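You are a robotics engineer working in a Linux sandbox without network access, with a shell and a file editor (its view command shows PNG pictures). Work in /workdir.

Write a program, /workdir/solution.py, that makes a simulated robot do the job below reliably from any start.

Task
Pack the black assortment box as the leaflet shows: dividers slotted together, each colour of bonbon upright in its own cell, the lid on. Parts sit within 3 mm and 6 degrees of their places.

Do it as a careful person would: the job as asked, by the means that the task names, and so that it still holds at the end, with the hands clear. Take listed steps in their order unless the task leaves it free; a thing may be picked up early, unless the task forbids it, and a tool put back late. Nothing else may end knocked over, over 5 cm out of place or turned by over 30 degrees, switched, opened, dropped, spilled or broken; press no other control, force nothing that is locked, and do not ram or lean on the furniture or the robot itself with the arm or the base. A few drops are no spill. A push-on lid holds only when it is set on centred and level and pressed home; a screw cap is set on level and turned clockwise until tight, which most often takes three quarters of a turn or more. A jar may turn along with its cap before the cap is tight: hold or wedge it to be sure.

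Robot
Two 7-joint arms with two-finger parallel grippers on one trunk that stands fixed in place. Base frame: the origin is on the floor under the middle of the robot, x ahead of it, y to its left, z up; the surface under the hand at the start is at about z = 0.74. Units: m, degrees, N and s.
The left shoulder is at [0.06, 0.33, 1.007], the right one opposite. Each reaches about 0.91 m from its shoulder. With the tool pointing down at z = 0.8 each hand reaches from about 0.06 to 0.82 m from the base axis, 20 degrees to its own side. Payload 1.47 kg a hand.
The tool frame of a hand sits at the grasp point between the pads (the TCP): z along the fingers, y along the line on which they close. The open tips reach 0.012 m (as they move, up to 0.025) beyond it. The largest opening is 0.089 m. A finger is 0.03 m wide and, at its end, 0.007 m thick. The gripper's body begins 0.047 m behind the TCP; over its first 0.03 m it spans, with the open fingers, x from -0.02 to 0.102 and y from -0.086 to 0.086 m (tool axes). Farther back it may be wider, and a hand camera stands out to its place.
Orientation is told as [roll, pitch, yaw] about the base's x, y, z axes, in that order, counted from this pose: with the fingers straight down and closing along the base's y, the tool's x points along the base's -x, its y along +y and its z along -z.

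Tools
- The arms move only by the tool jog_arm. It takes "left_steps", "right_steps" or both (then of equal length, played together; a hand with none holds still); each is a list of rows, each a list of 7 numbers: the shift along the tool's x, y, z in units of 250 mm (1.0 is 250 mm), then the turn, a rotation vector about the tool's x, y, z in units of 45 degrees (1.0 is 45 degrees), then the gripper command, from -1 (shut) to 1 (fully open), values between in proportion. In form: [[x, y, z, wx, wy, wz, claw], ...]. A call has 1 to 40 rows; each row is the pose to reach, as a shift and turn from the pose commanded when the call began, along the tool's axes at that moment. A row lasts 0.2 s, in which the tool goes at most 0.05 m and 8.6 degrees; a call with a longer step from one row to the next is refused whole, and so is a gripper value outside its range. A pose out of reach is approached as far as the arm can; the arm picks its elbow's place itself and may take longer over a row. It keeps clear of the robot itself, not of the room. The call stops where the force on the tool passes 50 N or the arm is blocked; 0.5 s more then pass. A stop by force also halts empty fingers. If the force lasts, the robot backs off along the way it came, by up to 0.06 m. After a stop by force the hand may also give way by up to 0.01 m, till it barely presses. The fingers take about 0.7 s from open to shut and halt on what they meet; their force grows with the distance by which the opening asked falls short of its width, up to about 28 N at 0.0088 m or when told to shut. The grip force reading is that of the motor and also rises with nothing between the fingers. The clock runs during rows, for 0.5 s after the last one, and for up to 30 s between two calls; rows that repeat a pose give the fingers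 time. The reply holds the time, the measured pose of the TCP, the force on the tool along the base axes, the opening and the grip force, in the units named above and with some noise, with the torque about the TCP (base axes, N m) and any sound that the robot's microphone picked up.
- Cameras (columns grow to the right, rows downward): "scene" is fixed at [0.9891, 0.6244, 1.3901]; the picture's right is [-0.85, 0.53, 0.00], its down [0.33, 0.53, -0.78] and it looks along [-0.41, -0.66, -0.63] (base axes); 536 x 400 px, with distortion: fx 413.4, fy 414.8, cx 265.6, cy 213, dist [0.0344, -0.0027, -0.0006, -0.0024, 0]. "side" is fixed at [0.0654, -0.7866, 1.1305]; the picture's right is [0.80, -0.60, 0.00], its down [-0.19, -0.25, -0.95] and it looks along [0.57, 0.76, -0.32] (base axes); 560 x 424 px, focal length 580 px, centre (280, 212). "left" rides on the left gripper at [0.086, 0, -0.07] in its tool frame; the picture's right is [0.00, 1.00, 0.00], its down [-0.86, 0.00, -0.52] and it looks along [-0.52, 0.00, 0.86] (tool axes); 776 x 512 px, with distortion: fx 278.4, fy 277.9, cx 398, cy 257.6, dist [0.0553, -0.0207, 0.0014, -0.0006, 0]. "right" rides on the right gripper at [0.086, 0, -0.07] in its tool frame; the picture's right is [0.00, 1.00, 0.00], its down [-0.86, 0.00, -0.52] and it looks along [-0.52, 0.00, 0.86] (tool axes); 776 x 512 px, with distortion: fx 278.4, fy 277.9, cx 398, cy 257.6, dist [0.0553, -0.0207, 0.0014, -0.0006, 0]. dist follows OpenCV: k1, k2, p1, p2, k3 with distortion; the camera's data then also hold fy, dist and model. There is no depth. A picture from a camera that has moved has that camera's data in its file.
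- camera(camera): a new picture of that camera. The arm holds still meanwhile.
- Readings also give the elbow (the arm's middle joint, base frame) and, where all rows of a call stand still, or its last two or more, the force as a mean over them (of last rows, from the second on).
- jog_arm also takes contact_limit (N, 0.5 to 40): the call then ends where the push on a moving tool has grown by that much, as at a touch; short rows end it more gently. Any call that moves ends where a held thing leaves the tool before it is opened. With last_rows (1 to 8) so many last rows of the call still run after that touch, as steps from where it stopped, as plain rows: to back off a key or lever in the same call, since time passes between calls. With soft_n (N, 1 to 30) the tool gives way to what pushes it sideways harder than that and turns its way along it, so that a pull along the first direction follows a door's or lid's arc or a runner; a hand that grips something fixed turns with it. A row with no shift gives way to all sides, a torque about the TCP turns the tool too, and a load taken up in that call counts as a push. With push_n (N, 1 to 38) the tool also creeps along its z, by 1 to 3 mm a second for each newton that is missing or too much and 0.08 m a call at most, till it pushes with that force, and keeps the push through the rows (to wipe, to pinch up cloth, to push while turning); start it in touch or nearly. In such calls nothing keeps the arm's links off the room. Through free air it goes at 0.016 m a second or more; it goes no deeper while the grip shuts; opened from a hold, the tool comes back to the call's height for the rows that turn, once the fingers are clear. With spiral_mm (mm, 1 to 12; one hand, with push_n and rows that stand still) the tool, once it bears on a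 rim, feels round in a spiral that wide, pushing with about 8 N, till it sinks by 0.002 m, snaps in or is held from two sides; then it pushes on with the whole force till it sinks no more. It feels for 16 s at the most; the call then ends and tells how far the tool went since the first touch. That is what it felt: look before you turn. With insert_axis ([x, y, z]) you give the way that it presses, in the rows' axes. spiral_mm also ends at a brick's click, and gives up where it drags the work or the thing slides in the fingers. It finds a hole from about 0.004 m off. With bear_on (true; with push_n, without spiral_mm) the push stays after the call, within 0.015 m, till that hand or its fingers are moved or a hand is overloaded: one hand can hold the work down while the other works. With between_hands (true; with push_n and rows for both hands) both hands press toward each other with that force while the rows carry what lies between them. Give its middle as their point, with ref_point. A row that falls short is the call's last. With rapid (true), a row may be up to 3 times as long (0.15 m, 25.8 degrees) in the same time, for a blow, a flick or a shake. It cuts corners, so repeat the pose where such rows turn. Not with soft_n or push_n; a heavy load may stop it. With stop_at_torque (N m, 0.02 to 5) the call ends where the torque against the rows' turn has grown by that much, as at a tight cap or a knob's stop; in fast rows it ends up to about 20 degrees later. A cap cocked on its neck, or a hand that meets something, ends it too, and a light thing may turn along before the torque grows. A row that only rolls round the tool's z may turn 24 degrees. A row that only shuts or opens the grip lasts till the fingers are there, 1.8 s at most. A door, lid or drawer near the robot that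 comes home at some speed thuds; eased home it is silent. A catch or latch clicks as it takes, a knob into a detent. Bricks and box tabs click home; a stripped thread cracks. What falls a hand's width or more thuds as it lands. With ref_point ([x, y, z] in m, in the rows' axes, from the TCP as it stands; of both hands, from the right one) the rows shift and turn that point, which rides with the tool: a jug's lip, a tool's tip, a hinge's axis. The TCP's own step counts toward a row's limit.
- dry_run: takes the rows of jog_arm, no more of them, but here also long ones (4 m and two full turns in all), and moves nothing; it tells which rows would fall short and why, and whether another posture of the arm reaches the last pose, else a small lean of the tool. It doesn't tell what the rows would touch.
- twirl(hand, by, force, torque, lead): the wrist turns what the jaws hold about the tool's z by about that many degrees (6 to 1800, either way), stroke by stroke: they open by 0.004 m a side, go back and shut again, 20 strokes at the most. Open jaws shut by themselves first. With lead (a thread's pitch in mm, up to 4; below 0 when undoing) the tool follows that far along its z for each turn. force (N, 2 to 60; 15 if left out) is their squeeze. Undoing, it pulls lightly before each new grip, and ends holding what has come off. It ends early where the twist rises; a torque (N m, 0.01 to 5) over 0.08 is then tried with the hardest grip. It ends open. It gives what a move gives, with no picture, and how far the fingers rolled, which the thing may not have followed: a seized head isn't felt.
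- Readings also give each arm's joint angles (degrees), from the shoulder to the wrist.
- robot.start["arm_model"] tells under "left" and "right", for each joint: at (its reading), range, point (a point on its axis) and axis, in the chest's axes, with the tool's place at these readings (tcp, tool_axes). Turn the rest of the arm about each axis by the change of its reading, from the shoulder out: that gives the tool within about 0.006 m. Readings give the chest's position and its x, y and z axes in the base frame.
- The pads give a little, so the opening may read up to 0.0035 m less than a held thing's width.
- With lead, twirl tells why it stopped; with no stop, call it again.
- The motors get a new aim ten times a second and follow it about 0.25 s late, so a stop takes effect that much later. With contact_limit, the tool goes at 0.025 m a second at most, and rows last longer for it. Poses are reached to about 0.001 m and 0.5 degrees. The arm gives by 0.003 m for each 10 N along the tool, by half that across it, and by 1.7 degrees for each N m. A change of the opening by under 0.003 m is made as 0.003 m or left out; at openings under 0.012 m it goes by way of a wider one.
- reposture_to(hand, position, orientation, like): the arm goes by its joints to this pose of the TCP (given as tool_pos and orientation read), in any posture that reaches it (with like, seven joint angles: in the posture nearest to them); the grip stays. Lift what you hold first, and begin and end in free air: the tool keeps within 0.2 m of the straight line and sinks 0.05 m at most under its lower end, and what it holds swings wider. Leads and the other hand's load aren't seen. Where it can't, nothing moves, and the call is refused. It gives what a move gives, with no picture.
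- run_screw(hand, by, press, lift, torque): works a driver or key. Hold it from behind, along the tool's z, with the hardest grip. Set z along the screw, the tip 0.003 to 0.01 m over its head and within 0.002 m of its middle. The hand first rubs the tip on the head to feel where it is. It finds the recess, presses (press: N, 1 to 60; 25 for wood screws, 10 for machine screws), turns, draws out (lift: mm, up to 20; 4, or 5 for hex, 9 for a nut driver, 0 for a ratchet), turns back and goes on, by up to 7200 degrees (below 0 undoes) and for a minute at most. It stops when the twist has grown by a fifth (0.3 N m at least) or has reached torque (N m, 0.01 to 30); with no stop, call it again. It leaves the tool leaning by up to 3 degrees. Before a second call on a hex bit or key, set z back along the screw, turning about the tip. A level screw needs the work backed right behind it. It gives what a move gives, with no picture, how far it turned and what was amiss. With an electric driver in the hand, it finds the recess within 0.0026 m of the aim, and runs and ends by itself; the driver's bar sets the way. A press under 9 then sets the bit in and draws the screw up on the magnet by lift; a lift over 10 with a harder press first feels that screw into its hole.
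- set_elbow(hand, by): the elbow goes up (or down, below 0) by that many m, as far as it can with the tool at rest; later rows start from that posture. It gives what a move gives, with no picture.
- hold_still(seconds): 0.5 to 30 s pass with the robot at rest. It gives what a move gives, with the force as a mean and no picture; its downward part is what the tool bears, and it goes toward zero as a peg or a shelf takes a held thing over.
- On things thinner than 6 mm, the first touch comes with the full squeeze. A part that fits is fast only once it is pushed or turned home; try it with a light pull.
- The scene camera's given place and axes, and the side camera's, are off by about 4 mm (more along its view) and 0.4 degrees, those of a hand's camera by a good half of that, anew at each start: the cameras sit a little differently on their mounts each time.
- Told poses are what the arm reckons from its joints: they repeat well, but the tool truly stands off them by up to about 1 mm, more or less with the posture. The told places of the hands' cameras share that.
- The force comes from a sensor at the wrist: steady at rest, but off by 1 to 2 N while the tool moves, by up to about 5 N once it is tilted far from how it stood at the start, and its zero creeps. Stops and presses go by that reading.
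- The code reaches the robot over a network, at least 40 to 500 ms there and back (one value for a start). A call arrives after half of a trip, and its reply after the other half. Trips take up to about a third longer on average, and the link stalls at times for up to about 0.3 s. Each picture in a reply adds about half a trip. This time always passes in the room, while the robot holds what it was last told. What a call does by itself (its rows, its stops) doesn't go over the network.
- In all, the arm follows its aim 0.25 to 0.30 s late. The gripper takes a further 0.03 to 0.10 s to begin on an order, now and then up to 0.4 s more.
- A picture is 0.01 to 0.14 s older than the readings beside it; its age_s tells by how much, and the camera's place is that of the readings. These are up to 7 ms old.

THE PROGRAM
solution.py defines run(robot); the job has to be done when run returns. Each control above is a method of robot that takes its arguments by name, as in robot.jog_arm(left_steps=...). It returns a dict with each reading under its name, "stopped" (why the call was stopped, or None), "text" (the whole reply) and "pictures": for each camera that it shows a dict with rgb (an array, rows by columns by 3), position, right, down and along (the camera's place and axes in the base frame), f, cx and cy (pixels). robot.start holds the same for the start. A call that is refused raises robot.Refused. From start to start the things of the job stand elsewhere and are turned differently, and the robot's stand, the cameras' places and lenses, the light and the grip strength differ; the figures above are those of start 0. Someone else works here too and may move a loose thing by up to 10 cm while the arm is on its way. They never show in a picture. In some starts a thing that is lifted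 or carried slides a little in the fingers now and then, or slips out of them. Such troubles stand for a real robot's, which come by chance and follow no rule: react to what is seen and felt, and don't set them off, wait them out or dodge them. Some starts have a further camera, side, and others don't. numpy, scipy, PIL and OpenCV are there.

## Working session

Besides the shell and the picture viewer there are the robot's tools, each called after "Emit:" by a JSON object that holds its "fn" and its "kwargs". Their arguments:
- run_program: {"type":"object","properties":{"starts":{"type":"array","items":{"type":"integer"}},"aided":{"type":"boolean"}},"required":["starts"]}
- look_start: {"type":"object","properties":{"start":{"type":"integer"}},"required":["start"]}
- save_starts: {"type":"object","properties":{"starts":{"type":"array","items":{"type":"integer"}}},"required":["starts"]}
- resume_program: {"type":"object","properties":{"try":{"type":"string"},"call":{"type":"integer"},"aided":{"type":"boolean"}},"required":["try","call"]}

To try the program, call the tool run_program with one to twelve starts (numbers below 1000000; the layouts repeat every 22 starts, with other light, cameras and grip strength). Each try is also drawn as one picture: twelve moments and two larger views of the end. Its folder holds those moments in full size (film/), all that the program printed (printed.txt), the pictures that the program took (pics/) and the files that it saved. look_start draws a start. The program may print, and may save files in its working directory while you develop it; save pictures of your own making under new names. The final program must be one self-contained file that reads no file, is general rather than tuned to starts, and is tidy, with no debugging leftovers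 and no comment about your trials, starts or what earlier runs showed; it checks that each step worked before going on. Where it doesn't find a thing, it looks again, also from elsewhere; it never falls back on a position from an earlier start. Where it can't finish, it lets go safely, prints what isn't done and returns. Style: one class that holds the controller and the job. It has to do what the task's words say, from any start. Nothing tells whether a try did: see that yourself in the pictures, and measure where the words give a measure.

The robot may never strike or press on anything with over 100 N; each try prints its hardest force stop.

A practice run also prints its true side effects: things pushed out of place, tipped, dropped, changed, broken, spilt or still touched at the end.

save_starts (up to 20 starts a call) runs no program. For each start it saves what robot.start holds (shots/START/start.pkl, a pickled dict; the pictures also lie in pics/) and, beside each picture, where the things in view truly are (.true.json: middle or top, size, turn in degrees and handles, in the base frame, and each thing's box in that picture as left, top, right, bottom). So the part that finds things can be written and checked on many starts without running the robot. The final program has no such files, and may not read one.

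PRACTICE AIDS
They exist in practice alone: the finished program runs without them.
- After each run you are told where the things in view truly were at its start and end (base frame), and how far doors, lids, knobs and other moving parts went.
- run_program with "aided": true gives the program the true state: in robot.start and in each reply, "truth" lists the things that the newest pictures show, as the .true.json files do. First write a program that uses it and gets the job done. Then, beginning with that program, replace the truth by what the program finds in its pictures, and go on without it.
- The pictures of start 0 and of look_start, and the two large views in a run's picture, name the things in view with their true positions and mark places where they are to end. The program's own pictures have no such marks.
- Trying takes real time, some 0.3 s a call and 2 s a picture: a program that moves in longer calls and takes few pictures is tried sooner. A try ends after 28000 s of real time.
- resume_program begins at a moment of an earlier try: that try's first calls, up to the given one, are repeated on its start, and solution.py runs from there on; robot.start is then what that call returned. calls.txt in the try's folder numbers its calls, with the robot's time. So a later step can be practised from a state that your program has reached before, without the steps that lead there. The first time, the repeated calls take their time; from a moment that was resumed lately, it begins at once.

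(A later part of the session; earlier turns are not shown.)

```bash
cd /workdir; cat src/vision.py
```

```text
"""Packs the black assortment box: the dividers, a bonbon in each cell, then the lid.

Lengths are in metres and angles in degrees. A pose is a 4 x 4 matrix. The frame of the box, a
divider or the lid lies in the middle of its foot with x along its length; that of a bonbon lies
in the middle of its dome. Things are found with the hand cameras: roughly by their colour, then
exactly by fitting the edges of their shape to the pictures.
"""
from contextlib import suppress
from itertools import product
from types import SimpleNamespace as Record

import cv2
import numpy as np
from numpy.linalg import inv, norm
from scipy.spatial.transform import Rotation

# The table and the things of the job.
TABLE = 0.74
AREA, MAP_CELL = np.array([(0.26, -0.75), (1.10, 0.60)]), 0.004
BOX_INSIDE, BOX_OUTSIDE, BOX_FLANGE = (0.0619, 0.041), (0.0648, 0.0437), 0.0489
FLOOR, RIM, PITCH = 0.0062, 0.022, 0.042
DIVIDERS = {'long divider': 0.123, 'short divider': 0.081}
THICK, HIGH, BEVEL = 0.0024, 0.022, 0.0007
HOLDER_FLOOR, HOLDER_DEPTH, SLAB = 0.004, 0.008, 0.008
DOME, DARK_CORE, DOME_HEIGHT, CUP_TOP = 0.014, 0.0134, 0.012, -0.0013
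LID_TOP, BOW_TOP, LID_SEAT = 0.0338, 0.0496, 0.006

# Half the length, half the width and the height of each thing with corners.
BLOCKS = {'box': (*BOX_OUTSIDE, RIM), 'lid': (0.069, 0.048, LID_TOP),
          **{name: (length / 2, THICK / 2, HIGH) for name, length in DIVIDERS.items()}}

# Tones are log red/green, log green/blue and log brightness, each relative to the wood.
GREY, CELL_FLOOR = np.array([-0.11, -0.19]), (-0.07, -0.06, -0.2)
FLAVOURS = {'cherry': (0.80, -0.12, -0.35), 'lime': (-0.32, 0.57, -0.28),
            'lemon': (0.00, 0.85, -0.1), 'coconut': (-0.10, -0.16, 0.2),
            'apricot': (0.38, 0.51, -0.12), 'espresso': (0.12, -0.08, -0.8),
            'rose': (0.25, -0.33, -0.05), 'blueberry': (0.15, -0.75, -0.15)}

# What grows across an edge, going outward, as weights of red, green and blue.
FROM_DARK, FROM_GOLD, FROM_RED, ANY = (0.5, 0.4, 0.1), (-0.5, -0.4, 0.9), (-0.9, 0.6, 0.3), (0, 0, 0)

X, Y, Z = np.eye(3)
OPEN = 0.0887


def changed(record, **changes):
    return Record(**{**vars(record), **changes})


# Geometry

def frame(place=(0, 0, 0), axes=np.eye(3)):
    pose = np.eye(4)
    pose[:3, :3], pose[:3, 3] = axes, place
    return pose


def turn(axis, angle):
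    return frame(axes=Rotation.from_rotvec(np.radians(angle) * axis).as_matrix())


def apply(pose, points):
    return np.asarray(points) @ pose[:3, :3].T + pose[:3, 3]


def unit(vectors):
    return vectors / (norm(vectors, axis=-1, keepdims=True) + 1e-12)


def wrap(angle):
    return (angle + 180) % 360 - 180


def bearing(vector):
    return np.degrees(np.arctan2(vector[1], vector[0]))


def lean(pose):
    """The angle between a thing's z axis and the vertical."""
    return np.degrees(np.arccos(np.clip(pose[2, 2], -1, 1)))


def lean_alike(a, b):
    return a[:3, 2] @ b[:3, 2] > 0.88


def apart(a, b):
    return norm(a[:3, 3] - b[:3, 3])


def tip_depth(gap):
    """How far the finger tips reach beyond the TCP at this opening."""
    return np.sqrt(0.05 ** 2 - (gap / 2 - 0.0105) ** 2) - 0.0249


CAMERA = frame((0.086, 0, -0.07), np.array([(0, 1, 0), (-0.8559, 0, -0.5172), (-0.5172, 0, 0.8559)]).T)


# Pictures

def told_camera(picture):
    axes = np.array([picture['right'], picture['down'], picture['along']]).T
    return frame(picture['position'], Rotation.from_matrix(axes).as_matrix())


def make_view(picture, tool, mount, gap):
    """A hand camera's picture with its lens, its place, its tones and the part clear of the fingers."""
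    view = Record(focal=np.array([picture['f'], picture.get('fy', picture['f'])]),
                  centre=np.array([picture['cx'], picture['cy']]),
                  dist=np.array(picture.get('dist', np.zeros(5)), float),
                  image=cv2.GaussianBlur(picture['rgb'].astype(np.float32), (0, 0), 0.6),
                  tool=tool, camera=mount, gap=gap)
    view.clear = np.zeros(view.image.shape[:2], np.uint8)
    view.clear[3:int(view.centre[1] + 0.7 * view.focal[1]), 3:-3] = 1
    tip, half = tip_depth(gap), gap / 2
    sections = [[(0.0155, half, 0.0075, tip), (0.017, half, 0.008, tip - 0.02)],
                [(0.017, half, 0.012, tip - 0.018), (0.017, half, 0.018, tip - 0.04)],
                [(0.014, half, 0.02, tip - 0.038), (0.018, 0.004, 0.052, -0.056)]]
    for side, section in product((-1, 1), sections):
        corners = [(s * x, side * (y + t * width), z) for x, y, width, z in section for s in (-1, 1) for t in (0, 1)]
        cv2.fillConvexPoly(view.clear, cv2.convexHull(project(view, corners).round().astype(np.int32)), 0)
    view.camera = tool @ mount
    logs = np.log(view.image + 4) - wood_colour(view)
    view.tone = np.dstack([-np.diff(logs), logs.max(2)]).astype(np.float32)
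    return view


def wood_colour(view):
    """The log colour of the table top: the commonest hue near that of wood."""
    pixels = view.image[::4, ::4][view.clear[::4, ::4] > 0]
    logs = np.log(pixels[pixels[:, 1] >= min(50, np.median(pixels[:, 1]))] + 4)
    hues, hue = -np.diff(logs), np.array([0.17, 0.28])
    for radius in (0.22, 0.12, 0.07, 0.05):
        distance = norm(hues - hue, axis=1)
        near = distance <= max(radius, distance.min())
        hue = np.median(hues[near], 0)
    return np.median(logs[near], 0)


def project(view, points):
    local = (np.asarray(points) - view.camera[:3, 3]) @ view.camera[:3, :3]
    x, y = (local[..., k] / np.maximum(local[..., 2], 1e-3) for k in (0, 1))
    k1, k2, p1, p2, k3 = view.dist
    r = np.minimum(x * x + y * y, 3.0)
    gain = 1 + r * (k1 + r * (k2 + r * k3))
    bent = np.stack([x * gain + 2 * p1 * x * y + p2 * (r + 2 * x * x),
                     y * gain + 2 * p2 * x * y + p1 * (r + 2 * y * y)], -1)
    return np.clip(bent * view.focal + view.centre, -5000, 5000)


def on_level(view, pixels, height):
    """Where the rays through these pixels meet the level plane at this height."""
    lens = np.array([(view.focal[0], 0, view.centre[0]), (0, view.focal[1], view.centre[1]), (0, 0, 1)])
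    flat = cv2.undistortPoints(np.array(pixels, float).reshape(-1, 1, 2), lens, view.dist).reshape(-1, 2)
    rays = np.c_[flat, np.ones(len(flat))] @ view.camera[:3, :3].T
    return view.camera[:3, 3] + rays * (view.camera[2, 3] - height) / np.maximum(-rays[:, 2:], 0.05)


def sample(image, pixels):
    """The image at these pixels, 0 outside it."""
    flat = pixels.reshape(-1, 1, 2).astype(np.float32)
    parts = [cv2.remap(image, flat[k:k + 30000], None, cv2.INTER_LINEAR) for k in range(0, len(flat), 30000)]
    return np.concatenate(parts or [image[:0, 0, None]]).reshape(pixels.shape[:-1] + image.shape[2:])


def patches(view, mask, height):
    """The patches of a mask that are wholly in sight, as rectangles on the level plane at this height."""
    bridge = 1 + 2 * int(np.ceil(0.004 * view.focal[0] / (view.camera[2, 3] - height)))
    mask = cv2.morphologyEx(mask.astype(np.uint8), cv2.MORPH_CLOSE, np.ones((bridge, bridge), np.uint8)) & view.clear
    inside = cv2.erode(view.clear, np.ones((3, 3), np.uint8))
    for contour in cv2.findContours(mask, cv2.RETR_LIST, cv2.CHAIN_APPROX_NONE)[0]:
        if len(contour) < 40 or not inside[contour[:, 0, 1], contour[:, 0, 0]].all():
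            continue
        outline = on_level(view, contour[:, 0], height)[:, :2]
        middle, sides, yaw = cv2.minAreaRect(outline.astype(np.float32))
        if ((AREA[0] < middle) & (middle < AREA[1])).all():
            yield Record(length=max(sides), width=min(sides),
                         pose=frame((*middle, TABLE)) @ turn(Z, yaw + 90 * (sides[1] > sides[0])))


def table_grid(step):
    x, y = np.meshgrid(*(np.arange(low, high, step) for low, high in AREA.T), indexing='ij')
    return np.dstack([x, y, np.full_like(x, TABLE)])


# Shapes. Each gives the edges seen from an eye as rows of point, tangent, outward and colour change.

def edges_at(points, tangents, outward, change):
    return np.stack(np.broadcast_arrays(points, tangents, outward, change), 1)


def edge(start, end, outward, change, count):
    start, run = np.array(start, float), np.subtract(end, start)
    return edges_at(start + np.outer((np.arange(count) + 0.5) / count, run), unit(run), outward, change)


def finger_edges(gap):
    """The fingers in the frame in which the camera is meant to sit."""
    tip, parts = tip_depth(gap), []
    for side in (-1, 1):
        def at(x, y, z):
            return x / 1000, side * (gap / 2 + y / 1000), tip + z / 1000
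        parts += [edge(at(-14.43, 0.07, -8), at(-14.43, 0.07, -26), -side * Y, FROM_DARK, 14),
                  edge(at(8, 0.19, -0.49), at(-8, 0.19, -0.49), -side * Y, FROM_DARK, 14),
                  edge(at(16.09, 6.92, -6), at(16.09, 6.92, -15), side * Y, FROM_DARK, 8),
                  edge(at(8.04, 13.9, -19), at(8.04, 13.9, -31), side * Y, FROM_DARK, 10),
                  edge(at(13.74, 2.8, 0.67), at(13.74, 5.2, 0.67), Z, FROM_DARK, 8)]
    edges = np.concatenate(parts)
    edges[:, 0] -= CAMERA[:3, 3]
    edges[:, :3] = edges[:, :3] @ CAMERA[:3, :3]
    return edges


def box_edges(eye):
    parts = []
    for k, side in product((0, 1), (-1, 1)):
        out, along = side * (X, Y)[k], (Y, X)[k]
        foot = (0.071, BOX_FLANGE)[k]
        steps = [(BOX_OUTSIDE[k], 0.0201), (foot, 0.006), (foot, 0.0)]
        reach, height = max(steps, key=lambda step: (step[0] - eye @ out) / (eye[2] - step[1]))
        if k == 1 or reach < foot:
            middle = out * reach + Z * height
            parts.append(edge(middle - 0.036 * along, middle + 0.036 * along, out, FROM_DARK, 24))
        middle = out * BOX_INSIDE[k] + Z * (RIM if eye @ out > BOX_INSIDE[k] else FLOOR)
        for low, high in ([(-34, -9), (9, 34)], [(-54, -30), (-12, 12), (30, 54)])[k]:
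            parts.append(edge(middle + along * low / 1000, middle + along * high / 1000, -out, FROM_DARK, 10))
    return np.concatenate(parts)


def block_edges(eye, low, high, change, counts):
    """The outline of an upright block between two corners."""
    middle, half = np.add(low, high) / 2, np.subtract(high, low) / 2
    parts = []
    for k, s, t in product(range(3), (-1, 1), (-1, 1)):
        along, a, b = np.roll(np.eye(3), -k, 0) * [[1], [s], [t]]
        centre = middle + (a + b) * half
        if counts[k] and ((eye - centre) @ a > 0) != ((eye - centre) @ b > 0):
            parts.append(edge(centre - 0.9 * along * half, centre + 0.9 * along * half, a + b, change, counts[k]))
    return np.concatenate(parts)


def divider_edges(eye, length, hidden):
    """A divider's outline with its bevelled foot; where the foot is hidden, also the ends of its bright top."""
    corner = np.array((length / 2, THICK / 2, HIGH))
    edges = block_edges(eye, corner * (-1, -1, hidden / HIGH), corner, FROM_GOLD, (24, 4, 8 * (hidden < HIGH)))
    edges[:, 0, 0] *= np.interp(edges[:, 0, 2], (0, 0.001), (1 - 2 * BEVEL / length, 1))
    return np.r_[edges, block_edges(eye, corner * (-1, -1, 1), corner, FROM_GOLD, (0, 6, 0))] if hidden else edges


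def lid_edges(eye):
    """The ribbon and the bow: the rest of the lid is clear."""
    parts = []
    for end, side in product((-1, 1), (-1, 1)):
        parts.append(edge((end * 0.036, side * 0.0039, LID_TOP), (end * 0.064, side * 0.0039, LID_TOP),
                          side * Y, FROM_RED, 10))
        if side * eye[1] < 0.008:
            parts.append(edge((end * 0.014, side * 0.0077, BOW_TOP), (end * 0.02, side * 0.0077, BOW_TOP),
                              side * Y, FROM_RED, 4))
        if side > 0 and end * eye[0] < 0.06:
            parts.append(edge((end * 0.0692, -0.003, LID_TOP), (end * 0.0692, 0.003, LID_TOP), end * X, FROM_RED, 10))
    return np.concatenate(parts)


def bonbon_edges(eye, flavour, in_cell):
    """The dome's outline, the foot of its paper cup and, where the dome is the lighter, the cup's rim."""
    sight, around, dark = unit(eye), np.radians(np.arange(0, 360, 10))[:, None], flavour == 'espresso'
    across = unit(np.cross(sight, Z + 1e-3 * X))
    out = np.cos(around) * across + np.sin(around) * np.cross(across, sight)
    share = DOME / norm(eye)
    size = DARK_CORE if dark and in_cell else DOME
    points = size * (share * sight + np.sqrt(1 - share ** 2) * out)
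    parts = [edges_at(points, np.cross(sight, out), out, FROM_DARK if dark else ANY)[points[:, 2] > CUP_TOP + 0.001]]
    out = np.cos(around) * X + np.sin(around) * Y
    for radius, height, way in [(0.0132, -DOME_HEIGHT, -Z), (0.0139, CUP_TOP, Z)][:2 - dark]:
        points = radius * out + height * Z
        facing = (unit(eye - points) * out).sum(1) * (-1 if way[2] < 0 and eye[2] < height else 1)
        parts.append(edges_at(points, np.cross(Z, out), way, FROM_DARK)[facing > 0.12])
    if abs(sight[2]) < 0.8:
        parts += [edge(side * 0.0134 * across - 0.011 * Z, side * 0.0143 * across - 0.002 * Z,
                       side * across, FROM_DARK, 3) for side in (-1, 1)]
    return np.concatenate(parts)


# Fitting

def edge_offsets(view, pixels, normals, change, reach):
    """How far along each normal the strongest edge of the right kind lies, and whether there is one."""
    steps = np.arange(-reach - 1.5, reach + 1.6, 0.5)
    profile = sample(view.image, pixels[:, None] + steps[:, None] * normals[:, None])
    slope = (profile[:, 4:] + profile[:, 3:-1] - profile[:, 1:-3] - profile[:, :-4]) / 2
    slope = np.where(change.any(1)[:, None], (slope * change[:, None]).sum(2), norm(slope, axis=2) / 1.4)
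    best = slope[:, 1:-1].argmax(1) + 1
    before, peak, after = (slope[np.arange(len(best)), best + k] for k in (-1, 0, 1))
    offsets = steps[best + 2] + 0.25 * (before - after) / np.minimum(before - 2 * peak + after, -1e-6)
    found = (peak > 8) & (peak >= before) & (peak >= after)
    return np.where(found, offsets, 0), found


def fit(shape, pose, views, slack, reaches=(6, 4, 2, 2)):
    """Moves a pose until the edges of its shape lie on those in the pictures.

    slack holds the expected error of the pose along (mm) and about (degrees) its own axes. The
    result also tells how many edge points were confirmed, their share of those in sight, and the
    doubt that is left about the place along each axis.
    """
    stiffness = np.diag(1 / np.r_[np.array(slack[:3]) / 1000, np.radians(slack[3:])].clip(1e-6) ** 2)
    moved = np.zeros(6)
    for reach in reaches:
        rows = []
        for view in views:
            local = changed(view, camera=inv(pose) @ view.camera)
            edges = shape(local.camera[:3, 3])
            edges = edges[sample(view.clear, project(local, edges[:, 0])) > 0]
            pixels = project(local, edges[:, 0])
            flow = (project(local, edges[:, :1] + 1e-5 * np.eye(3)) - pixels[:, None]) / 1e-5
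            tangents, outward = (np.einsum('nk,nkj->nj', edges[:, k], flow) for k in (1, 2))
            normals = unit(tangents[:, ::-1] * (-1, 1))
            normals *= np.sign((normals * outward).sum(1, keepdims=True))
< truncated lines 319-321 >
...ges[:, 3], reach))])
        rows = np.concatenate(rows)
        effect, offsets, found = rows[:, :6], rows[:, 6], rows[:, 7] > 0
        step = np.zeros(6)
        for k in range(8):
            misfit = (offsets - effect @ step) / max(0.6, reach * 0.6 ** k / 1.5)
            weights = found / (1 + misfit ** 2) ** 2 / (0.2 + 0.003 * len(rows))
            doubt = inv(effect.T * weights @ effect + stiffness)
            step = doubt @ (effect.T @ (weights * offsets) - stiffness @ moved)
        moved += step
        pose = pose @ frame(step[:3], Rotation.from_rotvec(step[3:]).as_matrix())
    count = (found & (abs(offsets - effect @ step) < 1)).sum()
    return Record(pose=pose, count=count, share=count / max(len(rows), 1), doubt=np.sqrt(doubt.diagonal()[:3]))


def fit_mount(views):
    """The true place of a hand camera on its gripper, from where it sees the open fingers."""
    edges = finger_edges(views[0].gap)
    views = [changed(view, camera=frame(), clear=np.ones_like(view.clear)) for view in views]
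    return CAMERA @ inv(fit(lambda eye: edges, frame(), views, (3, 3, 3, 0.23, 0.23, 0.23), (14, 8, 4, 2, 2)).pose)


# Finding things

def good(fits, share, count):
    """The fits that the pictures confirm, the best first."""
    return sorted((f for f in fits if f.share > share and f.count >= count), key=lambda f: -f.share * f.count)


def fit_thing(name, pose, views, slack, reaches=(5, 3, 2, 2), hidden=0.0):
    """Fits the shape that goes with a thing's name; hidden is how deep the thing stands in a slot or cell."""
    def shape(eye):
        if name in DIVIDERS:
            return divider_edges(eye, DIVIDERS[name], hidden)
        if name in FLAVOURS:
            return bonbon_edges(eye, name, hidden > 0)
        return box_edges(eye) if name == 'box' else lid_edges(eye)
    return Record(name=name, hidden=hidden, **vars(fit(shape, pose, views, slack, reaches)))


def refine(thing, views, reaches=(4, 3, 2, 2)):
    """Fits a thing anew, leaving it as free to lean as the place where it stands allows."""
    if thing.name in FLAVOURS:
        slack = (3, 3, 3, *[6 * (lean(thing.pose) > 1)] * 2, 0)
    else:
        slack = (3, 3, 0.8, 0, 0, 3) if thing.hidden else (3, 3, 3, 2, 2, 3)
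    return fit_thing(thing.name, thing.pose, views, slack, reaches, thing.hidden)


def find_boxes(view):
    guesses = [p.pose for p in patches(view, view.tone[..., 2] < -0.7, TABLE + RIM / 2)
               if 0.115 < p.length < 0.19 and 0.075 < p.width < 0.15]
    return good((fit_thing('box', pose, [view], (8, 8, 1, 0, 0, 5), (8, 5, 3, 2)) for pose in guesses), 0.6, 80)


def find_lids(view):
    red = (view.tone[..., 0] > 0.3) & (view.tone[..., 0] - view.tone[..., 1] > 0.55)
    guesses = [p.pose for p in patches(view, red, TABLE + LID_TOP) if 0.11 < p.length < 0.18 and p.width < 0.06]
    return good((fit_thing('lid', pose, [view], (6, 6, 4, 1, 2, 8), (8, 5, 3, 2)) for pose in guesses), 0.65, 30)


def is_gold(tone):
    return (tone[..., 1] > 0.25) & (abs(tone[..., 0]) < 0.25)


def find_dividers(view):
    """The dividers that stand in the holder."""
    fits = []
    for patch in patches(view, is_gold(view.tone), TABLE + 0.019):
        if 0.07 < patch.length < 0.15 and patch.width < 0.025:
            name = 'long divider' if patch.length > 0.11 else 'short divider'
            pose = patch.pose @ frame(HOLDER_FLOOR * Z)
            fits.append(fit_thing(name, pose, [view], (4, 3, 1, 0, 0, 3), hidden=HOLDER_DEPTH))
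    return good(fits, 0.6, 25)


def gold_image(view, known):
    """1 where a view shows gold, -1 where it doesn't, 0 on the fingers and on known dividers."""
    gold = np.float32(2 * is_gold(view.tone) - 1) * view.clear
    for thing in known:
        length, width, height = np.add(BLOCKS[thing.name], 0.0015)
        corners = apply(thing.pose, list(product((-length, length), (-width, width), (0, height))))
        cv2.fillConvexPoly(gold, cv2.convexHull(project(view, corners).round().astype(np.int32)), 0)
    return cv2.GaussianBlur(gold, (0, 0), 0.8)


def sift_poses(name, places, views, golds):
    """The poses near these places in which a divider covers the most gold, bred from random ones."""
    random = np.random.default_rng(0)
    face = np.array(list(product(np.linspace(-0.48, 0.48, 13) * DIVIDERS[name], [0], (-0.009, 0, 0.009))))
    trials = np.c_[random.choice(places, 6000), random.uniform((0, -20, 0), (180, 20, 180), (6000, 3))]
    for spread in (1.0, 0.7, 0.5, 0.35, 0.25, 0.15, 0.1):
        axes = Rotation.from_euler('xyz', trials[:, 3:], degrees=True).as_matrix()
        points = trials[:, None, :3] + face @ axes.transpose(0, 2, 1)
        score = sum(sample(gold, project(view, points)).mean(1)
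                    * (0.12 + abs((unit(trials[:, :3] - view.camera[:3, 3]) * axes[..., 1]).sum(1)))
                    for view, gold in zip(views, golds))
        best = np.argsort(-score)[:80]
        poses = [frame(trials[k, :3], axes[k]) @ frame(-HIGH / 2 * Z) for k in best[:40:8]]
        trials = np.tile(trials[best], (30, 1))
        trials[80:] += spread * random.normal(0, (0.005, 0.005, 0.004, 14, 5, 5), trials[80:].shape)
    return poses


def find_fallen(name, views, known, allowed):
    """The divider that lies or stands anyhow and isn't one of the known ones; it takes two views."""
    golds, grid = [gold_image(view, known) for view in views], table_grid(0.002)
    layers = grid + np.arange(0.001, 0.04, 0.004)[:, None, None, None] * Z
    golden = sum(sample(gold, project(view, layers)) for view, gold in zip(views, golds)) > 1.2
    spots = cv2.dilate(np.uint8(golden.any(0) & allowed(grid)), np.ones((4, 4), np.uint8))
    count, labels, boxes, _ = cv2.connectedComponentsWithStats(spots)
    poses = [pose for k in range(1, count) if 0.002 * np.hypot(*boxes[k, 2:4]) > 0.06
             for pose in sift_poses(name, layers[golden & (labels == k)], views, golds)]
    fits = [fit_thing(name, pose, views, (4, 4, 4, 10, 4, 4), (8, 5, 3, 2, 2)) for pose in poses]
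    return [right_way_up(found, views) for found in good(fits, 0.6, 50) if found.doubt[0] < 0.001][:1]


def right_way_up(divider, views):
    """A divider's fit, turned over if its slots show at the other edge, and levelled if it lies nearly flat."""
    long = divider.name == 'long divider'
    slots = list(product((-PITCH / 2, PITCH / 2) if long else [0], [0], HIGH * long + (1 - 2 * long) * np.r_[3:8] / 1000))

    def closed(pose):
        return np.mean([sample(view.tone, project(view, apply(pose, slots)))[:, 1] for view in views]) - 0.08 * pose[2, 2]

    def rolled(angle):
        return divider.pose @ frame(HIGH / 2 * Z) @ turn(X, angle) @ frame(-HIGH / 2 * Z)

    roll = (bearing(divider.pose[2, 1:3]) + 90) % 180 - 90
    roll = roll if abs(roll) < 15 else 0.0
    return changed(divider, pose=min(rolled(roll), rolled(roll + 180), key=closed))


def facing_axes(view, places):
    """For each place, two axes square to the line of sight and the direction to the camera."""
    sight = unit(view.camera[:3, 3] - places)
    across = unit(np.cross(Y, sight))
    return np.stack([across, np.cross(sight, across), sight], -2)


def tones_round(view, places, offsets):
    """The tones at these offsets, square to the line of sight, from each place."""
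    return sample(view.tone, project(view, places[:, None] + offsets @ facing_axes(view, places)[:, :2]))


def likeness(tones, flavour):
    """From 0 to 1: how well tones suit a flavour's dome, in glare or in shade."""
    hue, known = tones[..., :2] - GREY, FLAVOURS[flavour][:2] - GREY
    strength = (hue @ known / (known @ known)).clip(0.58, 1.3)
    shade = (abs(tones[..., 2] - FLAVOURS[flavour][2]) - 0.3).clip(0)
    return (1.4 - np.hypot(norm(hue - strength[..., None] * known, axis=-1), 0.5 * shade) / 0.14).clip(0, 1)


RING = np.array([turn(Z, angle)[:2, 0] for angle in range(0, 360, 30)])
STANCES = [np.eye(4)] + [turn(Z, yaw) @ turn(Y, tilt) for tilt in (26, 56, 88) for yaw in range(0, 360, 24)]
UPTURNED = [turn(Y, 180)] + [turn(Z, yaw) @ turn(Y, tilt) for tilt in (120, 150) for yaw in range(0, 360, 45)]


def match_bonbon(view, place):
    """The flavour and pose of a bonbon near a place that best explain the tones there."""
    cell, half, search = 0.0014, 14, 6
    steps = cell * np.arange(-half - search, half + search + 1)
    offsets = np.dstack(np.meshgrid(steps, steps, indexing='ij'))
    tones = tones_round(view, place[None], offsets.reshape(-1, 2)).reshape(offsets.shape[:2] + (3,))
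    dark = np.interp(-tones[..., 2], (0.2, 0.6, 1.4), (0, 0.5, 1))
    layers = np.float32([likeness(tones, flavour) for flavour in FLAVOURS] + [dark])
    windows = np.lib.stride_tricks.sliding_window_view(layers, (2 * half + 1,) * 2, (1, 2))
    windows = windows.reshape(len(FLAVOURS) + 1, (2 * search + 1) ** 2, -1)

    axes = facing_axes(view, place)
    ups = np.array([axes @ stance[:3, 2] for stance in STANCES])
    flat = offsets[search:-search, search:-search].reshape(-1, 2)
    slant, way = norm(ups[:, :2], axis=1), unit(ups[:, :2] + 1e-9)
    along, across = flat @ way.T, flat @ (way[:, ::-1] * (-1, 1)).T
    bulge = abs(ups[:, 2]) * np.sqrt((0.0137 ** 2 - across ** 2).clip(0))
    height = np.sqrt((DOME ** 2 - (flat ** 2).sum(1, keepdims=True)).clip(0))
    dome = (height > 0) & (along * slant + height * ups[:, 2] > CUP_TOP)
    cup = (abs(across) < 0.0137) & (along > -DOME_HEIGHT * slant - bulge) & (along < CUP_TOP * slant + bulge) & ~dome
    in_dome, in_cup = windows[:-1] @ np.float32(dome), windows[-1] @ np.float32(cup)
    score = in_dome + in_cup - 0.4 * (dome | cup).sum(0)
    score[..., 0] += 12
    flavour, shift, stance = np.unravel_index(score.argmax(), score.shape)
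    shift_xy = cell * (np.array(divmod(shift, 2 * search + 1)) - search)
    return Record(flavour=list(FLAVOURS)[flavour], pose=frame(place + shift_xy @ axes[:2]) @ STANCES[stance],
                  dome=(in_dome[flavour, shift, stance] + 1) / (dome[:, stance].sum() + 2),
                  cup=(in_cup[shift, stance] + 20) / (cup[:, stance].sum() + 20))


def find_bonbons(view, allowed, height=0.016):
    """The bonbons in sight at the places that allowed accepts, the clearest first, all taken as upright."""
    grid = table_grid(0.003) + height * Z
    pixels = project(view, grid)
    likely = (sample(view.clear, pixels) > 0) & (norm(sample(view.tone, pixels), axis=2) > 0.17) & allowed(grid)
    inner, outer = (tones_round(view, grid[likely], radius * RING) for radius in (0.0095, 0.0185))
    score = np.zeros(likely.shape, np.float32)
    score[likely] = (norm(outer - inner, axis=2) / 0.35).clip(0, 1).mean(1)
    score = cv2.blur(score, (2, 2))
    peaks = (score > 0.45) & (score == cv2.dilate(score, np.ones((9, 9), np.uint8)))
    fits = []
    for place in grid[peaks][np.argsort(-score[peaks])][:40]:
        match = match_bonbon(view, place)
        if match.dome > 0.6 and match.cup > 0.45:
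            tilt = 8 * (lean(match.pose) > 1)
            fits.append(fit_thing(match.flavour, match.pose, [view], (3, 3, 4, tilt, tilt, 0), (4, 3, 2, 2)))
    fits = [changed(found, pose=frame(found.pose[:3, 3])) for found in good(fits, 0.6, 16)]
    return [f for k, f in enumerate(fits) if all(apart(f.pose, other.pose) > 0.022 for other in fits[:k])]


def shifted(bonbon, seen):
    """A new fit of a bonbon, turned as the bonbon was thought to be."""
    return changed(seen, pose=frame(seen.pose[:3, 3], bonbon.pose[:3, :3]))


def has_its_colour(bonbon, view):
    return likeness(tones_round(view, bonbon.pose[None, :3, 3], 0.007 * RING), bonbon.name).mean() > 0.3


def best_stance(bonbon, views):
    """A bonbon fitted anew: as it was thought to stand, unless another stance suits the views much better."""
    best = refine(bonbon, views)
    if best.share < 0.8:
        place = frame(best.pose[:3, 3])
        others = [fit_thing(bonbon.name, place @ stance, views, (3, 3, 3, *[10 * (lean(stance) > 1)] * 2, 0), (7, 4, 3, 2, 2))
                  for stance in STANCES[:1] + STANCES[1::2] + UPTURNED]
        other = max(others, key=lambda found: found.share - lean(found.pose) / 1000)
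        if other.share - lean(other.pose) / 1000 > best.share - lean(best.pose) / 1000 + 0.07:
            best = other
    for level in (TABLE + DOME_HEIGHT, TABLE + SLAB + DOME_HEIGHT):
        if lean(best.pose) < 8 and abs(best.pose[2, 3] - level) < 0.0035:
            best = fit_thing(best.name, frame((*best.pose[:2, 3], level)), views, (3, 3, 0.3, 0, 0, 0), (4, 3, 2, 2))
    return best


def offset_in_cell(name, seat, view):
    """How far a bonbon stands from the middle of its cell; None if it isn't seen upright there."""
    bright = changed(view, image=2 * view.image)
    fits = [fit_thing(name, seat @ frame((x, y, 0)), [bright], (3, 3, 0.3, 0, 0, 0), hidden=HIGH)
            for x, y in product((-0.004, 0, 0.004), repeat=2)]
    return next(((found.pose - seat)[:3, 3] * (1, 1, 0)
                 for found in good(fits, 0.6, 22)[:1] if has_its_colour(found, view)), None)


def find_filled(seats, view):
    """The one of these cells whose pale floor is covered, or None."""
    tones = tones_round(view, np.array(seats)[:, :3, 3], 0.006 * RING)
    unlike = norm((tones - CELL_FLOOR) * (1, 1, 0.5), axis=2).mean(1)
    return seats[unlike.argmax()] if unlike.max() > 0.19 else None


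def bare_table(views):
    """The cells of the table's map in which one of the views shows wood."""
    grid = table_grid(MAP_CELL)
    bare = np.zeros(grid.shape[:2], bool)
    for view in views:
        pixels = project(view, grid)
        tone = sample(view.tone, pixels)
        wood = (sample(view.clear, pixels) > 0) & (norm(tone[..., :2], axis=2) < 0.11) & (tone[..., 2] > -0.7)
        _, labels, sizes, _ = cv2.connectedComponentsWithStats(
            cv2.morphologyEx(np.uint8(wood), cv2.MORPH_OPEN, np.ones((3, 3), np.uint8)), connectivity=4)
        bare |= (labels > 0) & (sizes[labels, cv2.CC_STAT_AREA] * MAP_CELL ** 2 > 0.008)
    return bare


def distance_map(taken):
    return cv2.distanceTransform(np.uint8(~taken), cv2.DIST_L2, 5).clip(0, 1000) * MAP_CELL


def read_map(distances, points):
    cells = ((points[..., :2] - AREA[0]) / MAP_CELL).round().astype(int).clip(0, np.array(distances.shape) - 1)
    return distances[cells[..., 0], cells[..., 1]]


def within(pose, half, points):
    """Which points lie over a rectangle of these half sides about a pose."""
    return (abs(apply(inv(pose), points)[..., :2]) < half).all(-1)


def distance_to(thing, points):
    """Roughly how far points are from a thing's surface; the box counts with its walls alone."""
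    local = apply(inv(thing.pose), points)
    if thing.name in FLAVOURS:
        return norm(local, axis=1) - DOME
    length, width, height = BLOCKS[thing.name]
    level = (abs(local[:, :2]) - (length, width)).max(1)
    if thing.name == 'box':
        level = np.maximum(level, -0.003 - level)
    return np.maximum(level, abs(local[:, 2] - height / 2) - height / 2)
```

```bash
cd /workdir; sed -n 1,420p src/control.py
```

```text
# The leaflet: each part with its seat in the frame of the box, whose x runs to the right and y to the back.

CELLS = {name: frame((column * PITCH, row * PITCH, FLOOR + DOME_HEIGHT))
         for row, names in [(0.5, ('cherry', 'lime', 'lemon')), (-0.5, ('coconut', 'apricot', 'espresso'))]
         for column, name in zip((-1, 0, 1), names)}
STEPS = [('long divider', frame(FLOOR * Z)),
         *(('short divider', frame((side * PITCH / 2, 0, FLOOR)) @ turn(Z, 90)) for side in (-1, 1)),
         *CELLS.items(),
         ('lid', frame(LID_SEAT * Z))]


# The robot

HANDS = {'left': 1, 'right': -1}
DOWN = turn(Y, 180)
ARM, WRIST_BACK, WRIST_SIDE = 0.6488, 0.247, 0.076
EASY_JOINTS = [35, -20, -35, 125, -15, 70, 0]
TRAVEL_HEIGHT = TABLE + 0.064
HOVER = 0.05

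# Rounds of places from which both hands look over the table: forward, sideways, height, yaw and tilt.
ROUNDS = [[(0.50, 0.26, 0.98, 0, 0), (0.54, 0.24, 0.98, 0, 26), (0.65, 0.33, 1.01, 0, 26)],
          [(0.42, 0.16, 0.95, 0, 10), (0.52, 0.14, 0.95, 0, 20), (0.60, 0.20, 0.97, 0, 26)],
          [(0.42, 0.42, 0.95, 0, 10), (0.52, 0.45, 0.95, 0, 20), (0.62, 0.42, 0.97, 0, 26)]]

BODY_POINTS = np.array([(x, s * y, z) for s in (-1, 0, 1) for x, y, z in [
    (-0.02, 0.07, -0.05), (0.02, 0.07, -0.05), (0.06, 0.03, -0.047), (0.102, 0.03, -0.047), (0.11, 0.03, -0.1),
    (-0.04, 0.04, -0.09), (-0.065, 0.04, -0.13), (0.05, 0.05, -0.15), (-0.05, 0.05, -0.22), (0.05, 0.05, -0.22)]])


def finger_points(gap):
    """Points on the outside of the fingers, in the tool frame."""
    sections = [(0.012, 0, 0), (0.012, 0.007, 0), (0.0155, 0, 0.004), (0.0155, 0.007, 0.004),
                (0.016, 0.014, 0.02), (0.02, 0.028, 0.045)]
    return np.array([(s * x, t * (gap / 2 + y), tip_depth(gap) - z)
                     for x, y, z in sections for s in (-1, 0, 1) for t in (-1, 1)])


def pointing(place, yaw, tilt=0.0):
    """A tool pose: fingers down, turned by yaw, then tilted so that the camera's side rises."""
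    return frame(place) @ turn(Z, yaw) @ turn(Y, tilt) @ DOWN


def raised(pose, by):
    return frame(by * Z) @ pose


def with_tips_at(tool, gap, height):
    """A tool pose, raised or lowered until the fingers' lowest point is at this height."""
    return raised(tool, height - apply(tool, finger_points(gap))[:, 2].min())


def posture(hand, tool):
    """The reach that is left at a tool pose, the wrist's twist there and the bearing of the arm."""
    arm = tool[:3, 3] - WRIST_BACK * tool[:3, 2] - (0.06, 0.33 * HANDS[hand], 1.007)
    x, y, z = arm @ tool[:3, :3]
    return Record(spare=ARM - np.hypot(z, np.hypot(x, y) - WRIST_SIDE), twist=bearing((x, y)), bearing=bearing(arm))


def nearer_hand(place):
    return 'left' if place[1] > -0.02 else 'right'


def shortfall(value, wanted):
    """0 where a value is as large as wanted, 1 where it is zero, and steeply more below that."""
    return max(0.0, 1 - value / wanted) ** 2 + 100 * max(0.0, -value / wanted)


# Grips. Each has the tool's pose in the thing's frame, the openings to come with and to ask for, and
# the width that is then held. A thing held in a makeshift grip can't go into the box just so.

def grip_at(tips, wide, tight, width, cost, hands=tuple(HANDS), makeshift=False):
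    return Record(pose=tips @ frame(-tip_depth(width) * Z), wide=wide, tight=tight, width=width,
                  cost=cost, hands=hands, makeshift=makeshift)


def lid_grips():
    """The bow, across its width or else from end to end."""
    return [grip_at(pointing((0, 0, LID_TOP + 0.003 + lift), yaw, tilt), wide, 0.0, width, cost + tilt / 30)
            for yaws, wide, width, cost in [((0, 180), 0.042, 0.018, 0), ((90, 270), 0.075, 0.052, 0.5)]
            for yaw in yaws for tilt in range(0, 45, 4) for lift in [0.012 * np.sin(np.radians(tilt))]]


def face_grips(name):
    """A divider's upper half; a short one beside its middle, where the long one will cross it."""
    offsets = (-0.0195, 0.0195) if name == 'short divider' else (0.0,)
    return [grip_at(pointing((x, 0, HIGH - 0.011 + 0.008 * np.sin(np.radians(abs(tilt)))), yaw, tilt),
                    0.02, 0.0, THICK, abs(tilt) / 30 + 0.5 * (x * (90 - yaw) < 0))
            for x in offsets for yaw in (0, 180) for tilt in (-12, -6, 0, 6, 12, 18)]


def edge_grips(divider):
    """A lying divider, lightly by its long edges, so that the other hand can get at its top."""
    down = -np.sign(divider.pose[2, 1]) * Y
    offsets = (0.018, 0.03) if divider.name == 'short divider' else (0.037, 0.05)
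    return [grip_at(frame(way * x * X + THICK / 2 * down + HIGH / 2 * Z, np.c_[np.cross(side * Z, down), side * Z, down]),
                    0.028, 0.019, HIGH, 0.0, (hand,), True)
            for hand, side in HANDS.items() for x in offsets for way in (-1, 1)]


def bonbon_grips(bonbon):
    """Gently round the middle; a toppled one from as far as may be to its top, so that the wrist can right it."""
    def round_middle(tool, cost, makeshift):
        return grip_at(tool @ frame(0.003 * Z), 0.044, 0.025, 2 * DOME, cost, makeshift=makeshift)

    if lean(bonbon.pose) < 38:
        return [round_middle(pointing((0, 0, 0), yaw, tilt), abs(tilt) / 30, False)
                for yaw in range(0, 360, 15) for tilt in (-16, -8, 0, 8, 16, 24)]
    place, top = bonbon.pose[:3, 3], bearing(bonbon.pose[:, 2])
    return [round_middle(inv(bonbon.pose) @ pointing(place, top + yaw, tilt), np.sqrt(abs(tilt - best) / 6), True)
            for yaw, best in [(0, 50), (180, -20)] for tilt in range(-20, 51, 7)]


def grips_for(thing):
    if thing.name in DIVIDERS:
        return face_grips(thing.name) if lean(thing.pose) < 42 else edge_grips(thing)
    return lid_grips() if thing.name == 'lid' else bonbon_grips(thing)


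class Packer:
    """Drives the robot through the leaflet's steps."""

    def __init__(self, robot):
        self.robot = robot
        self.readings, self.tool = {}, {}
        self.read(robot.start)
        self.aim = dict(self.tool)
        self.gap = dict.fromkeys(HANDS, OPEN)
        self.mount = dict.fromkeys(HANDS, CAMERA)
        self.told = {hand: inv(self.tool[hand]) @ told_camera(robot.start['pictures'][hand]) for hand in HANDS}
        self.box = self.to_tall = self.to_low = None
        self.sightings, self.last_seen, self.bad_grips = [], {}, []
        self.loads, self.done = {}, []

    # Moving

    def read(self, reply):
        self.readings.update(reply)
        for hand in HANDS:
            axes = Rotation.from_euler('xyz', self.readings[hand + '_orientation'], degrees=True).as_matrix()
            self.tool[hand] = frame(self.readings[hand + '_tool_pos'], axes) @ DOWN

    def path(self, hand, goal, step=0.045, start=None):
        """Poses on the straight way to a goal, turning the way that the wrist allows."""
        start = self.aim[hand] if start is None else start
        yaw = wrap(bearing(goal[:, 1]) - bearing(start[:, 1]))
        if abs(yaw) > 5 or apart(start, goal) > 0.15:
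            now, then = posture(hand, start), posture(hand, goal)
            twist = HANDS[hand] * self.readings[hand + '_joint angles'][6]
            expected = then.twist - twist + wrap(then.bearing - now.bearing)
            yaw = expected + wrap(yaw - expected)
        rest = Rotation.from_matrix((inv(start) @ turn(Z, -yaw) @ goal)[:3, :3]).as_rotvec(degrees=True)
        count = int(max(apart(start, goal) / step, (abs(yaw) + norm(rest)) / 8)) + 1
        return [frame(start[:3, 3] + share * (goal - start)[:3, 3],
                      (turn(Z, share * yaw) @ start @ turn(unit(rest), share * norm(rest)))[:3, :3])
                for share in np.arange(1, count + 1) / count]

    def jog(self, paths, **options):
        """Plays a list of poses for each hand named; False if the arm was stopped or fell short.

        Rows count from the pose last commanded. That pose is kept in self.aim and drawn toward
        the measured one, which averages out the joints' friction.
        """
        count, before = max(map(len, paths.values())), dict(self.aim)
        for first in range(0, count, 40):
            steps = {}
            for hand, poses in paths.items():
                part = (poses + poses[-1:] * count)[first:min(first + 40, count)]
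                steps[hand + '_steps'] = [
                    [*map(float, move[:3, 3] / 0.25),
                     *map(float, Rotation.from_matrix(move[:3, :3]).as_rotvec(degrees=True) / 45),
                     float(2 * self.gap[hand] / OPEN - 1)] for move in inv(self.aim[hand]) @ part]
                self.aim[hand] = part[-1]
            self.read(self.robot.jog_arm(**steps, **options))
            if self.readings['stopped'] or any(apart(self.aim[hand], self.tool[hand]) > 0.02 for hand in paths):
                break
        arrived = not self.readings['stopped']
        for hand in paths:
            error = inv(self.aim[hand]) @ self.tool[hand]
            twist = Rotation.from_matrix(error[:3, :3]).as_rotvec(degrees=True)
            touching = norm(self.readings[hand + '_wrist_force']) > 2.5 and norm(error[:3, 3]) < 0.012
            if self.readings['stopped'] or (not touching and (norm(error[:3, 3]) > 0.003 or norm(twist) > 1.5)):
                self.aim[hand], arrived = self.tool[hand], False
            elif not touching and apart(before[hand], self.aim[hand]) > 0.002:
                self.aim[hand] = self.aim[hand] @ frame(0.3 * error[:3, 3]) @ turn(twist, 0.3)
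        return arrived

    def move(self, hand, goal, step=0.045, **options):
        return self.jog({hand: self.path(hand, goal, step)}, **options)

    def settle(self, hand, goal, tolerance):
        """Takes out what the joints' friction left of the way to a goal; False if the hand can't get there."""
        for _ in range(4):
            error = (goal - self.tool[hand])[:3, 3]
            if (abs(error) < tolerance).all() or self.readings['stopped']:
                break
            self.move(hand, frame(0.6 * error) @ self.aim[hand] if norm(error) < 0.0015 else goal, contact_limit=5)
        return apart(goal, self.tool[hand]) < 0.0025

    def set_gap(self, hand, gap):
        self.gap[hand] = gap
        self.jog({hand: [self.aim[hand]]})

    def glide(self, hand, goal):
        """Goes up, over everything on the table and round the leaflet, and down to a pose."""
        hanging = 0.0 if hand not in self.loads else 0.04 if self.loads[hand].name == 'lid' else 0.012

        def above(pose):
            lowest = apply(pose, np.r_[finger_points(self.gap[hand]), BODY_POINTS])[:, 2].min()
            return raised(pose, max(0.0, TRAVEL_HEIGHT + hanging - lowest))

        def leeway(pose):
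            return min(self.room(pose), posture(hand, pose).spare)

        start = self.aim[hand]
        if norm((goal - start)[:2, 3]) < 0.02 and goal[:3, 0] @ start[:3, 0] > 0.97:
            arrived = self.move(hand, goal, 0.02)
        else:
            poses = [above(pose) for pose in self.path(hand, above(goal), 0.04, above(start))]
            bow = np.sin(np.pi * np.arange(1, len(poses) + 1) / len(poses))
            for back in np.arange(0, 0.16, 0.02):
                detour = [frame(-back * share * X) @ pose for share, pose in zip(bow, poses)]
                if min(map(leeway, detour)) >= min(0.015, leeway(poses[0]), leeway(poses[-1])) - 0.002:
                    break
            way = self.path(hand, above(start), 0.016) + [above(start)] + detour + detour[-1:]
            way += self.path(hand, goal, 0.02, way[-1])
            arrived = self.jog({hand: [frame((a + (b - a) * k / count)[:3, 3], b[:3, :3])
                                       for a, b in zip([start] + way, way)
                                       for count in [int(apart(a, b) / 0.047) + 1] for k in range(1, count + 1)]})
        return arrived or (not self.readings['stopped'] and apart(goal, self.tool[hand]) < 0.03 and self.move(hand, goal, 0.02))

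    def travel(self, hand, goal):
        """Glides to a pose; where the arm falls short, it tries once more from an easy posture."""
        if self.glide(hand, goal):
            return True
        if self.readings['stopped']:
            return False
        self.rest(hand)
        return self.glide(hand, goal)

    def twist_of(self, hand):
        return abs(np.subtract(self.readings[hand + '_joint angles'], EASY_JOINTS))

    def unwind(self, hand, place):
        """Brings an arm that has got twisted, or has fallen short of a place, there in its easy posture."""
        if self.twist_of(hand).max() > 55 or norm(self.tool[hand][:3, 3] - place) > 0.03:
            if self.tool[hand][2, 3] < 0.9:
                self.move(hand, raised(self.tool[hand], 0.1))
            with suppress(self.robot.Refused):
                self.read(self.robot.reposture_to(hand=hand, position=list(place), orientation=[0, 0, 180], like=EASY_JOINTS))
            self.aim[hand] = self.tool[hand]

    def rest(self, hand):
        home = (0.38, 0.46 * HANDS[hand], 0.98)
        if apart(self.tool[hand], frame(home)) > 0.03:
            self.glide(hand, pointing(home, 180))
        self.unwind(hand, home)

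    def park(self, but=None):
        """Rests the hands; one that is needed next only if its shoulder has got twisted."""
        for hand in HANDS:
            if hand != but or self.twist_of(hand)[:3].max() > 75:
                self.rest(hand)

    # Looking

    def look(self, hand):
        picture = self.robot.camera(camera=hand)['pictures'][hand]
        self.tool[hand] = told_camera(picture) @ inv(self.told[hand])
        return make_view(picture, self.tool[hand], self.mount[hand], self.readings[hand + '_finger_gap'])

    def look_down(self, hand, place, height):
        """A view from straight over a place on the table, with the hand held as is easiest."""
        def cost(tool):
            return self.strain(hand, tool) + abs(lean(tool) - 165) / 40 - 0.2 * tool[:3, 0] @ self.aim[hand][:3, 0]

        eye = np.array((*place[:2], TABLE + height))
        tools = [pointing((0, 0, 0), yaw, tilt) for yaw in range(0, 360, 30) for tilt in (5, 15, 25)]
        self.park(but=hand)
        self.travel(hand, min((frame(eye - apply(tool, CAMERA[:3, 3])) @ tool for tool in tools), key=cost))
        return self.look(hand)

    def survey(self, stations):
        """The views of both hands from a round of places."""
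        views = {hand: [] for hand in HANDS}
        for x, y, z, yaw, tilt in stations:
            self.jog({hand: self.path(hand, pointing((x, side * y, z), 180 + side * yaw, tilt))
                      for hand, side in HANDS.items()})
            for hand, side in HANDS.items():
                if tilt == 0:
                    self.unwind(hand, (x, side * y, z))
                views[hand].append(self.look(hand))
        return views

    def get_bearings(self):
        """Calibrates the hand cameras, finds the box and the parts, and maps what is in the way."""
        views = []
        first = {hand: make_view(self.robot.start['pictures'][hand], self.tool[hand], CAMERA, OPEN) for hand in HANDS}
        for stations in ROUNDS:
            for hand, seen in self.survey(stations).items():
                if stations is ROUNDS[0]:
                    seen.insert(0, first[hand])
                    self.mount[hand] = fit_mount(seen)
                views += [changed(view, camera=view.tool @ self.mount[hand]) for view in seen]
            if self.find_box(views):
                break
        else:
            raise RuntimeError('the box was not found')

        grid, bare = table_grid(MAP_CELL), bare_table(views)
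        big = ~bare & ~within(self.box, (0.11, 0.075), grid) & (grid[..., 0] > 0.55)
        self.to_tall = distance_map(big & (distance_map(distance_map(~big) > 0.075) < 0.105))
        for view in views:
            self.notice(view)
        for thing in self.obstacles():
            if thing.name in FLAVOURS:
                bare |= norm(grid[..., :2] - thing.pose[:2, 3], axis=2) < 0.028
        self.to_low = distance_map(~bare)

    def find_box(self, views):
        boxes = good((box for view in views for box in find_boxes(view)), 0, 0)
        if boxes:
            self.box = frame((*boxes[0].pose[:2, 3], TABLE)) @ turn(Z, bearing(boxes[0].pose[:, 0]) % 180 - 180)
        return bool(boxes)

    def refit_box(self, view):
        """The box as this hand sees it from where it stands, or else as it was last seen."""
        box = fit_thing('box', self.box, [view], (2.5, 2.5, 0.8, 0, 0, 0.8), (7, 4, 2, 2))
        if box.share < 0.33 or box.count < 18:
            return Record(pose=self.box, seen=False)
        if box.count >= 100:
            self.box = frame((*box.pose[:2, 3], TABLE), box.pose[:3, :3])
        return Record(pose=box.pose, seen=True)

    def is_table(self, points):
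        return read_map(self.to_tall, points) > 0

    def is_open_table(self, points):
        return self.is_table(points) & ~within(self.box, BOX_OUTSIDE, points)

    def notice(self, view):
        """Notes the loose things that a view shows, and returns them."""
        things = [thing for thing in find_dividers(view) + find_lids(view) + find_bonbons(view, self.is_open_table)
                  if self.is_open_table(thing.pose[:3, 3])]
        for thing in things:
            same = self.sightings_of(thing)
            thing.range = apart(view.camera, thing.pose)
            nearest = min([thing] + same, key=lambda seen: seen.range - 0.05 * (seen is thing))
            self.forget(*same)
            self.sightings.append(changed(nearest, votes=thing.share ** 3 + sum(old.votes for old in same)))
        return things

    def remember(self, thing):
        """Notes a thing that has been studied closely, so that no mere glance overrules it."""
        self.forget(*self.sightings_of(thing))
        self.sightings.append(changed(thing, range=0.0, votes=20.0))

    def sightings_of(self, thing):
        return [seen for seen in self.sightings if seen.name == thing.name and apart(seen.pose, thing.pose) < 0.022]

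    def forget(self, *things):
        self.sightings = [seen for seen in self.sightings if all(seen is not thing for thing in things)]

    def obstacles(self):
        """The box, what is in it, and the loose things that were seen clearly."""
        return ([Record(name='box', pose=self.box)] + [Record(name=name, pose=self.box @ seat) for name, seat in self.done]
                + [seen for seen in self.sightings if seen.votes > 0.5])

    def search(self, name, place):
        """Looks from two sides for a thing that has fallen, or has been moved, near a place."""
        views = [self.look_down(nearer_hand(place), place + (shift, shift, 0), 0.23) for shift in (-0.035, 0.035)]
        if not self.refit_box(views[1]).seen:
            self.find_box(views)
        self.go_through(name, views)

    def go_through(self, name, views):
        """Notes what views of one hand show, and a thing of this name that a fall has made hard to know."""
        known = self.obstacles()
        for view in views:
            self.notice(view)
        if name in DIVIDERS:
            for divider in find_fallen(name, views, [thing for thing in known if thing.name in DIVIDERS], self.is_table):
                heights = [seen.pose[2, 3] - divider.pose[2, 3] for seen in self.sightings_of(divider) if seen.hidden]
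                if lean(divider.pose) > 10 or not any(abs(height) < 0.003 for height in heights):
                    self.remember(divider)
        elif name in FLAVOURS:
            # On its head any bonbon shows only its brown cup, and passes for a further espresso.
            for seen in self.obstacles():
                if seen.name == 'espresso' != name and all(apart(seen.pose, old.pose) > 0.02 for old in known):
                    seen.name, seen.votes = name, 0.7

    def search_box(self, name):
        """Looks for a bonbon that has fallen on the dividers or into a cell; from a cell it is lifted out."""
        for shift in (0, -0.003, 0.003, 0, -0.005, 0.005, -0.002, 0.002):
            view = self.look_down(nearer_hand(self.box[:3, 3]), self.box[:3, 3], 0.2)
            box, height = self.refit_box(view).pose, FLOOR + HIGH + DOME_HEIGHT
            for bonbon in find_bonbons(view, lambda points: within(box, BOX_OUTSIDE, points), height):
                if bonbon.name == name and bonbon.pose[2, 3] > TABLE + height - 0.009:
                    place = on_level(view, project(view, bonbon.pose[:3, 3]), TABLE + height)[0]
                    self.remember(changed(bonbon, pose=frame(place)))
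            seat = find_filled([box @ CELLS[other] for other in CELLS if other not in dict(self.done)], view)
            if seat is not None and not self.surest(name, 0.6):
                self.lift_out(name, seat[:3, 3], shift)
            if seat is None or self.surest(name, 0.6):
                return

    def surest(self, name, votes):
        return max((seen for seen in self.sightings if seen.name == name and seen.votes > votes),
                   key=lambda seen: seen.votes, default=None)

    def locate(self, name):
        """The surest sighting of a thing; without one, looks where it was last and then all over the table."""
        if not self.surest(name, 0.6) and name in self.last_seen and name in FLAVOURS:
            self.search_box(name)
        if not self.surest(name, 0.6) and name in self.last_seen:
            self.search(name, self.last_seen[name])
        for stations, votes in zip(ROUNDS, (0.6, 0.6, 0.0)):
            if not self.surest(name, votes):
```

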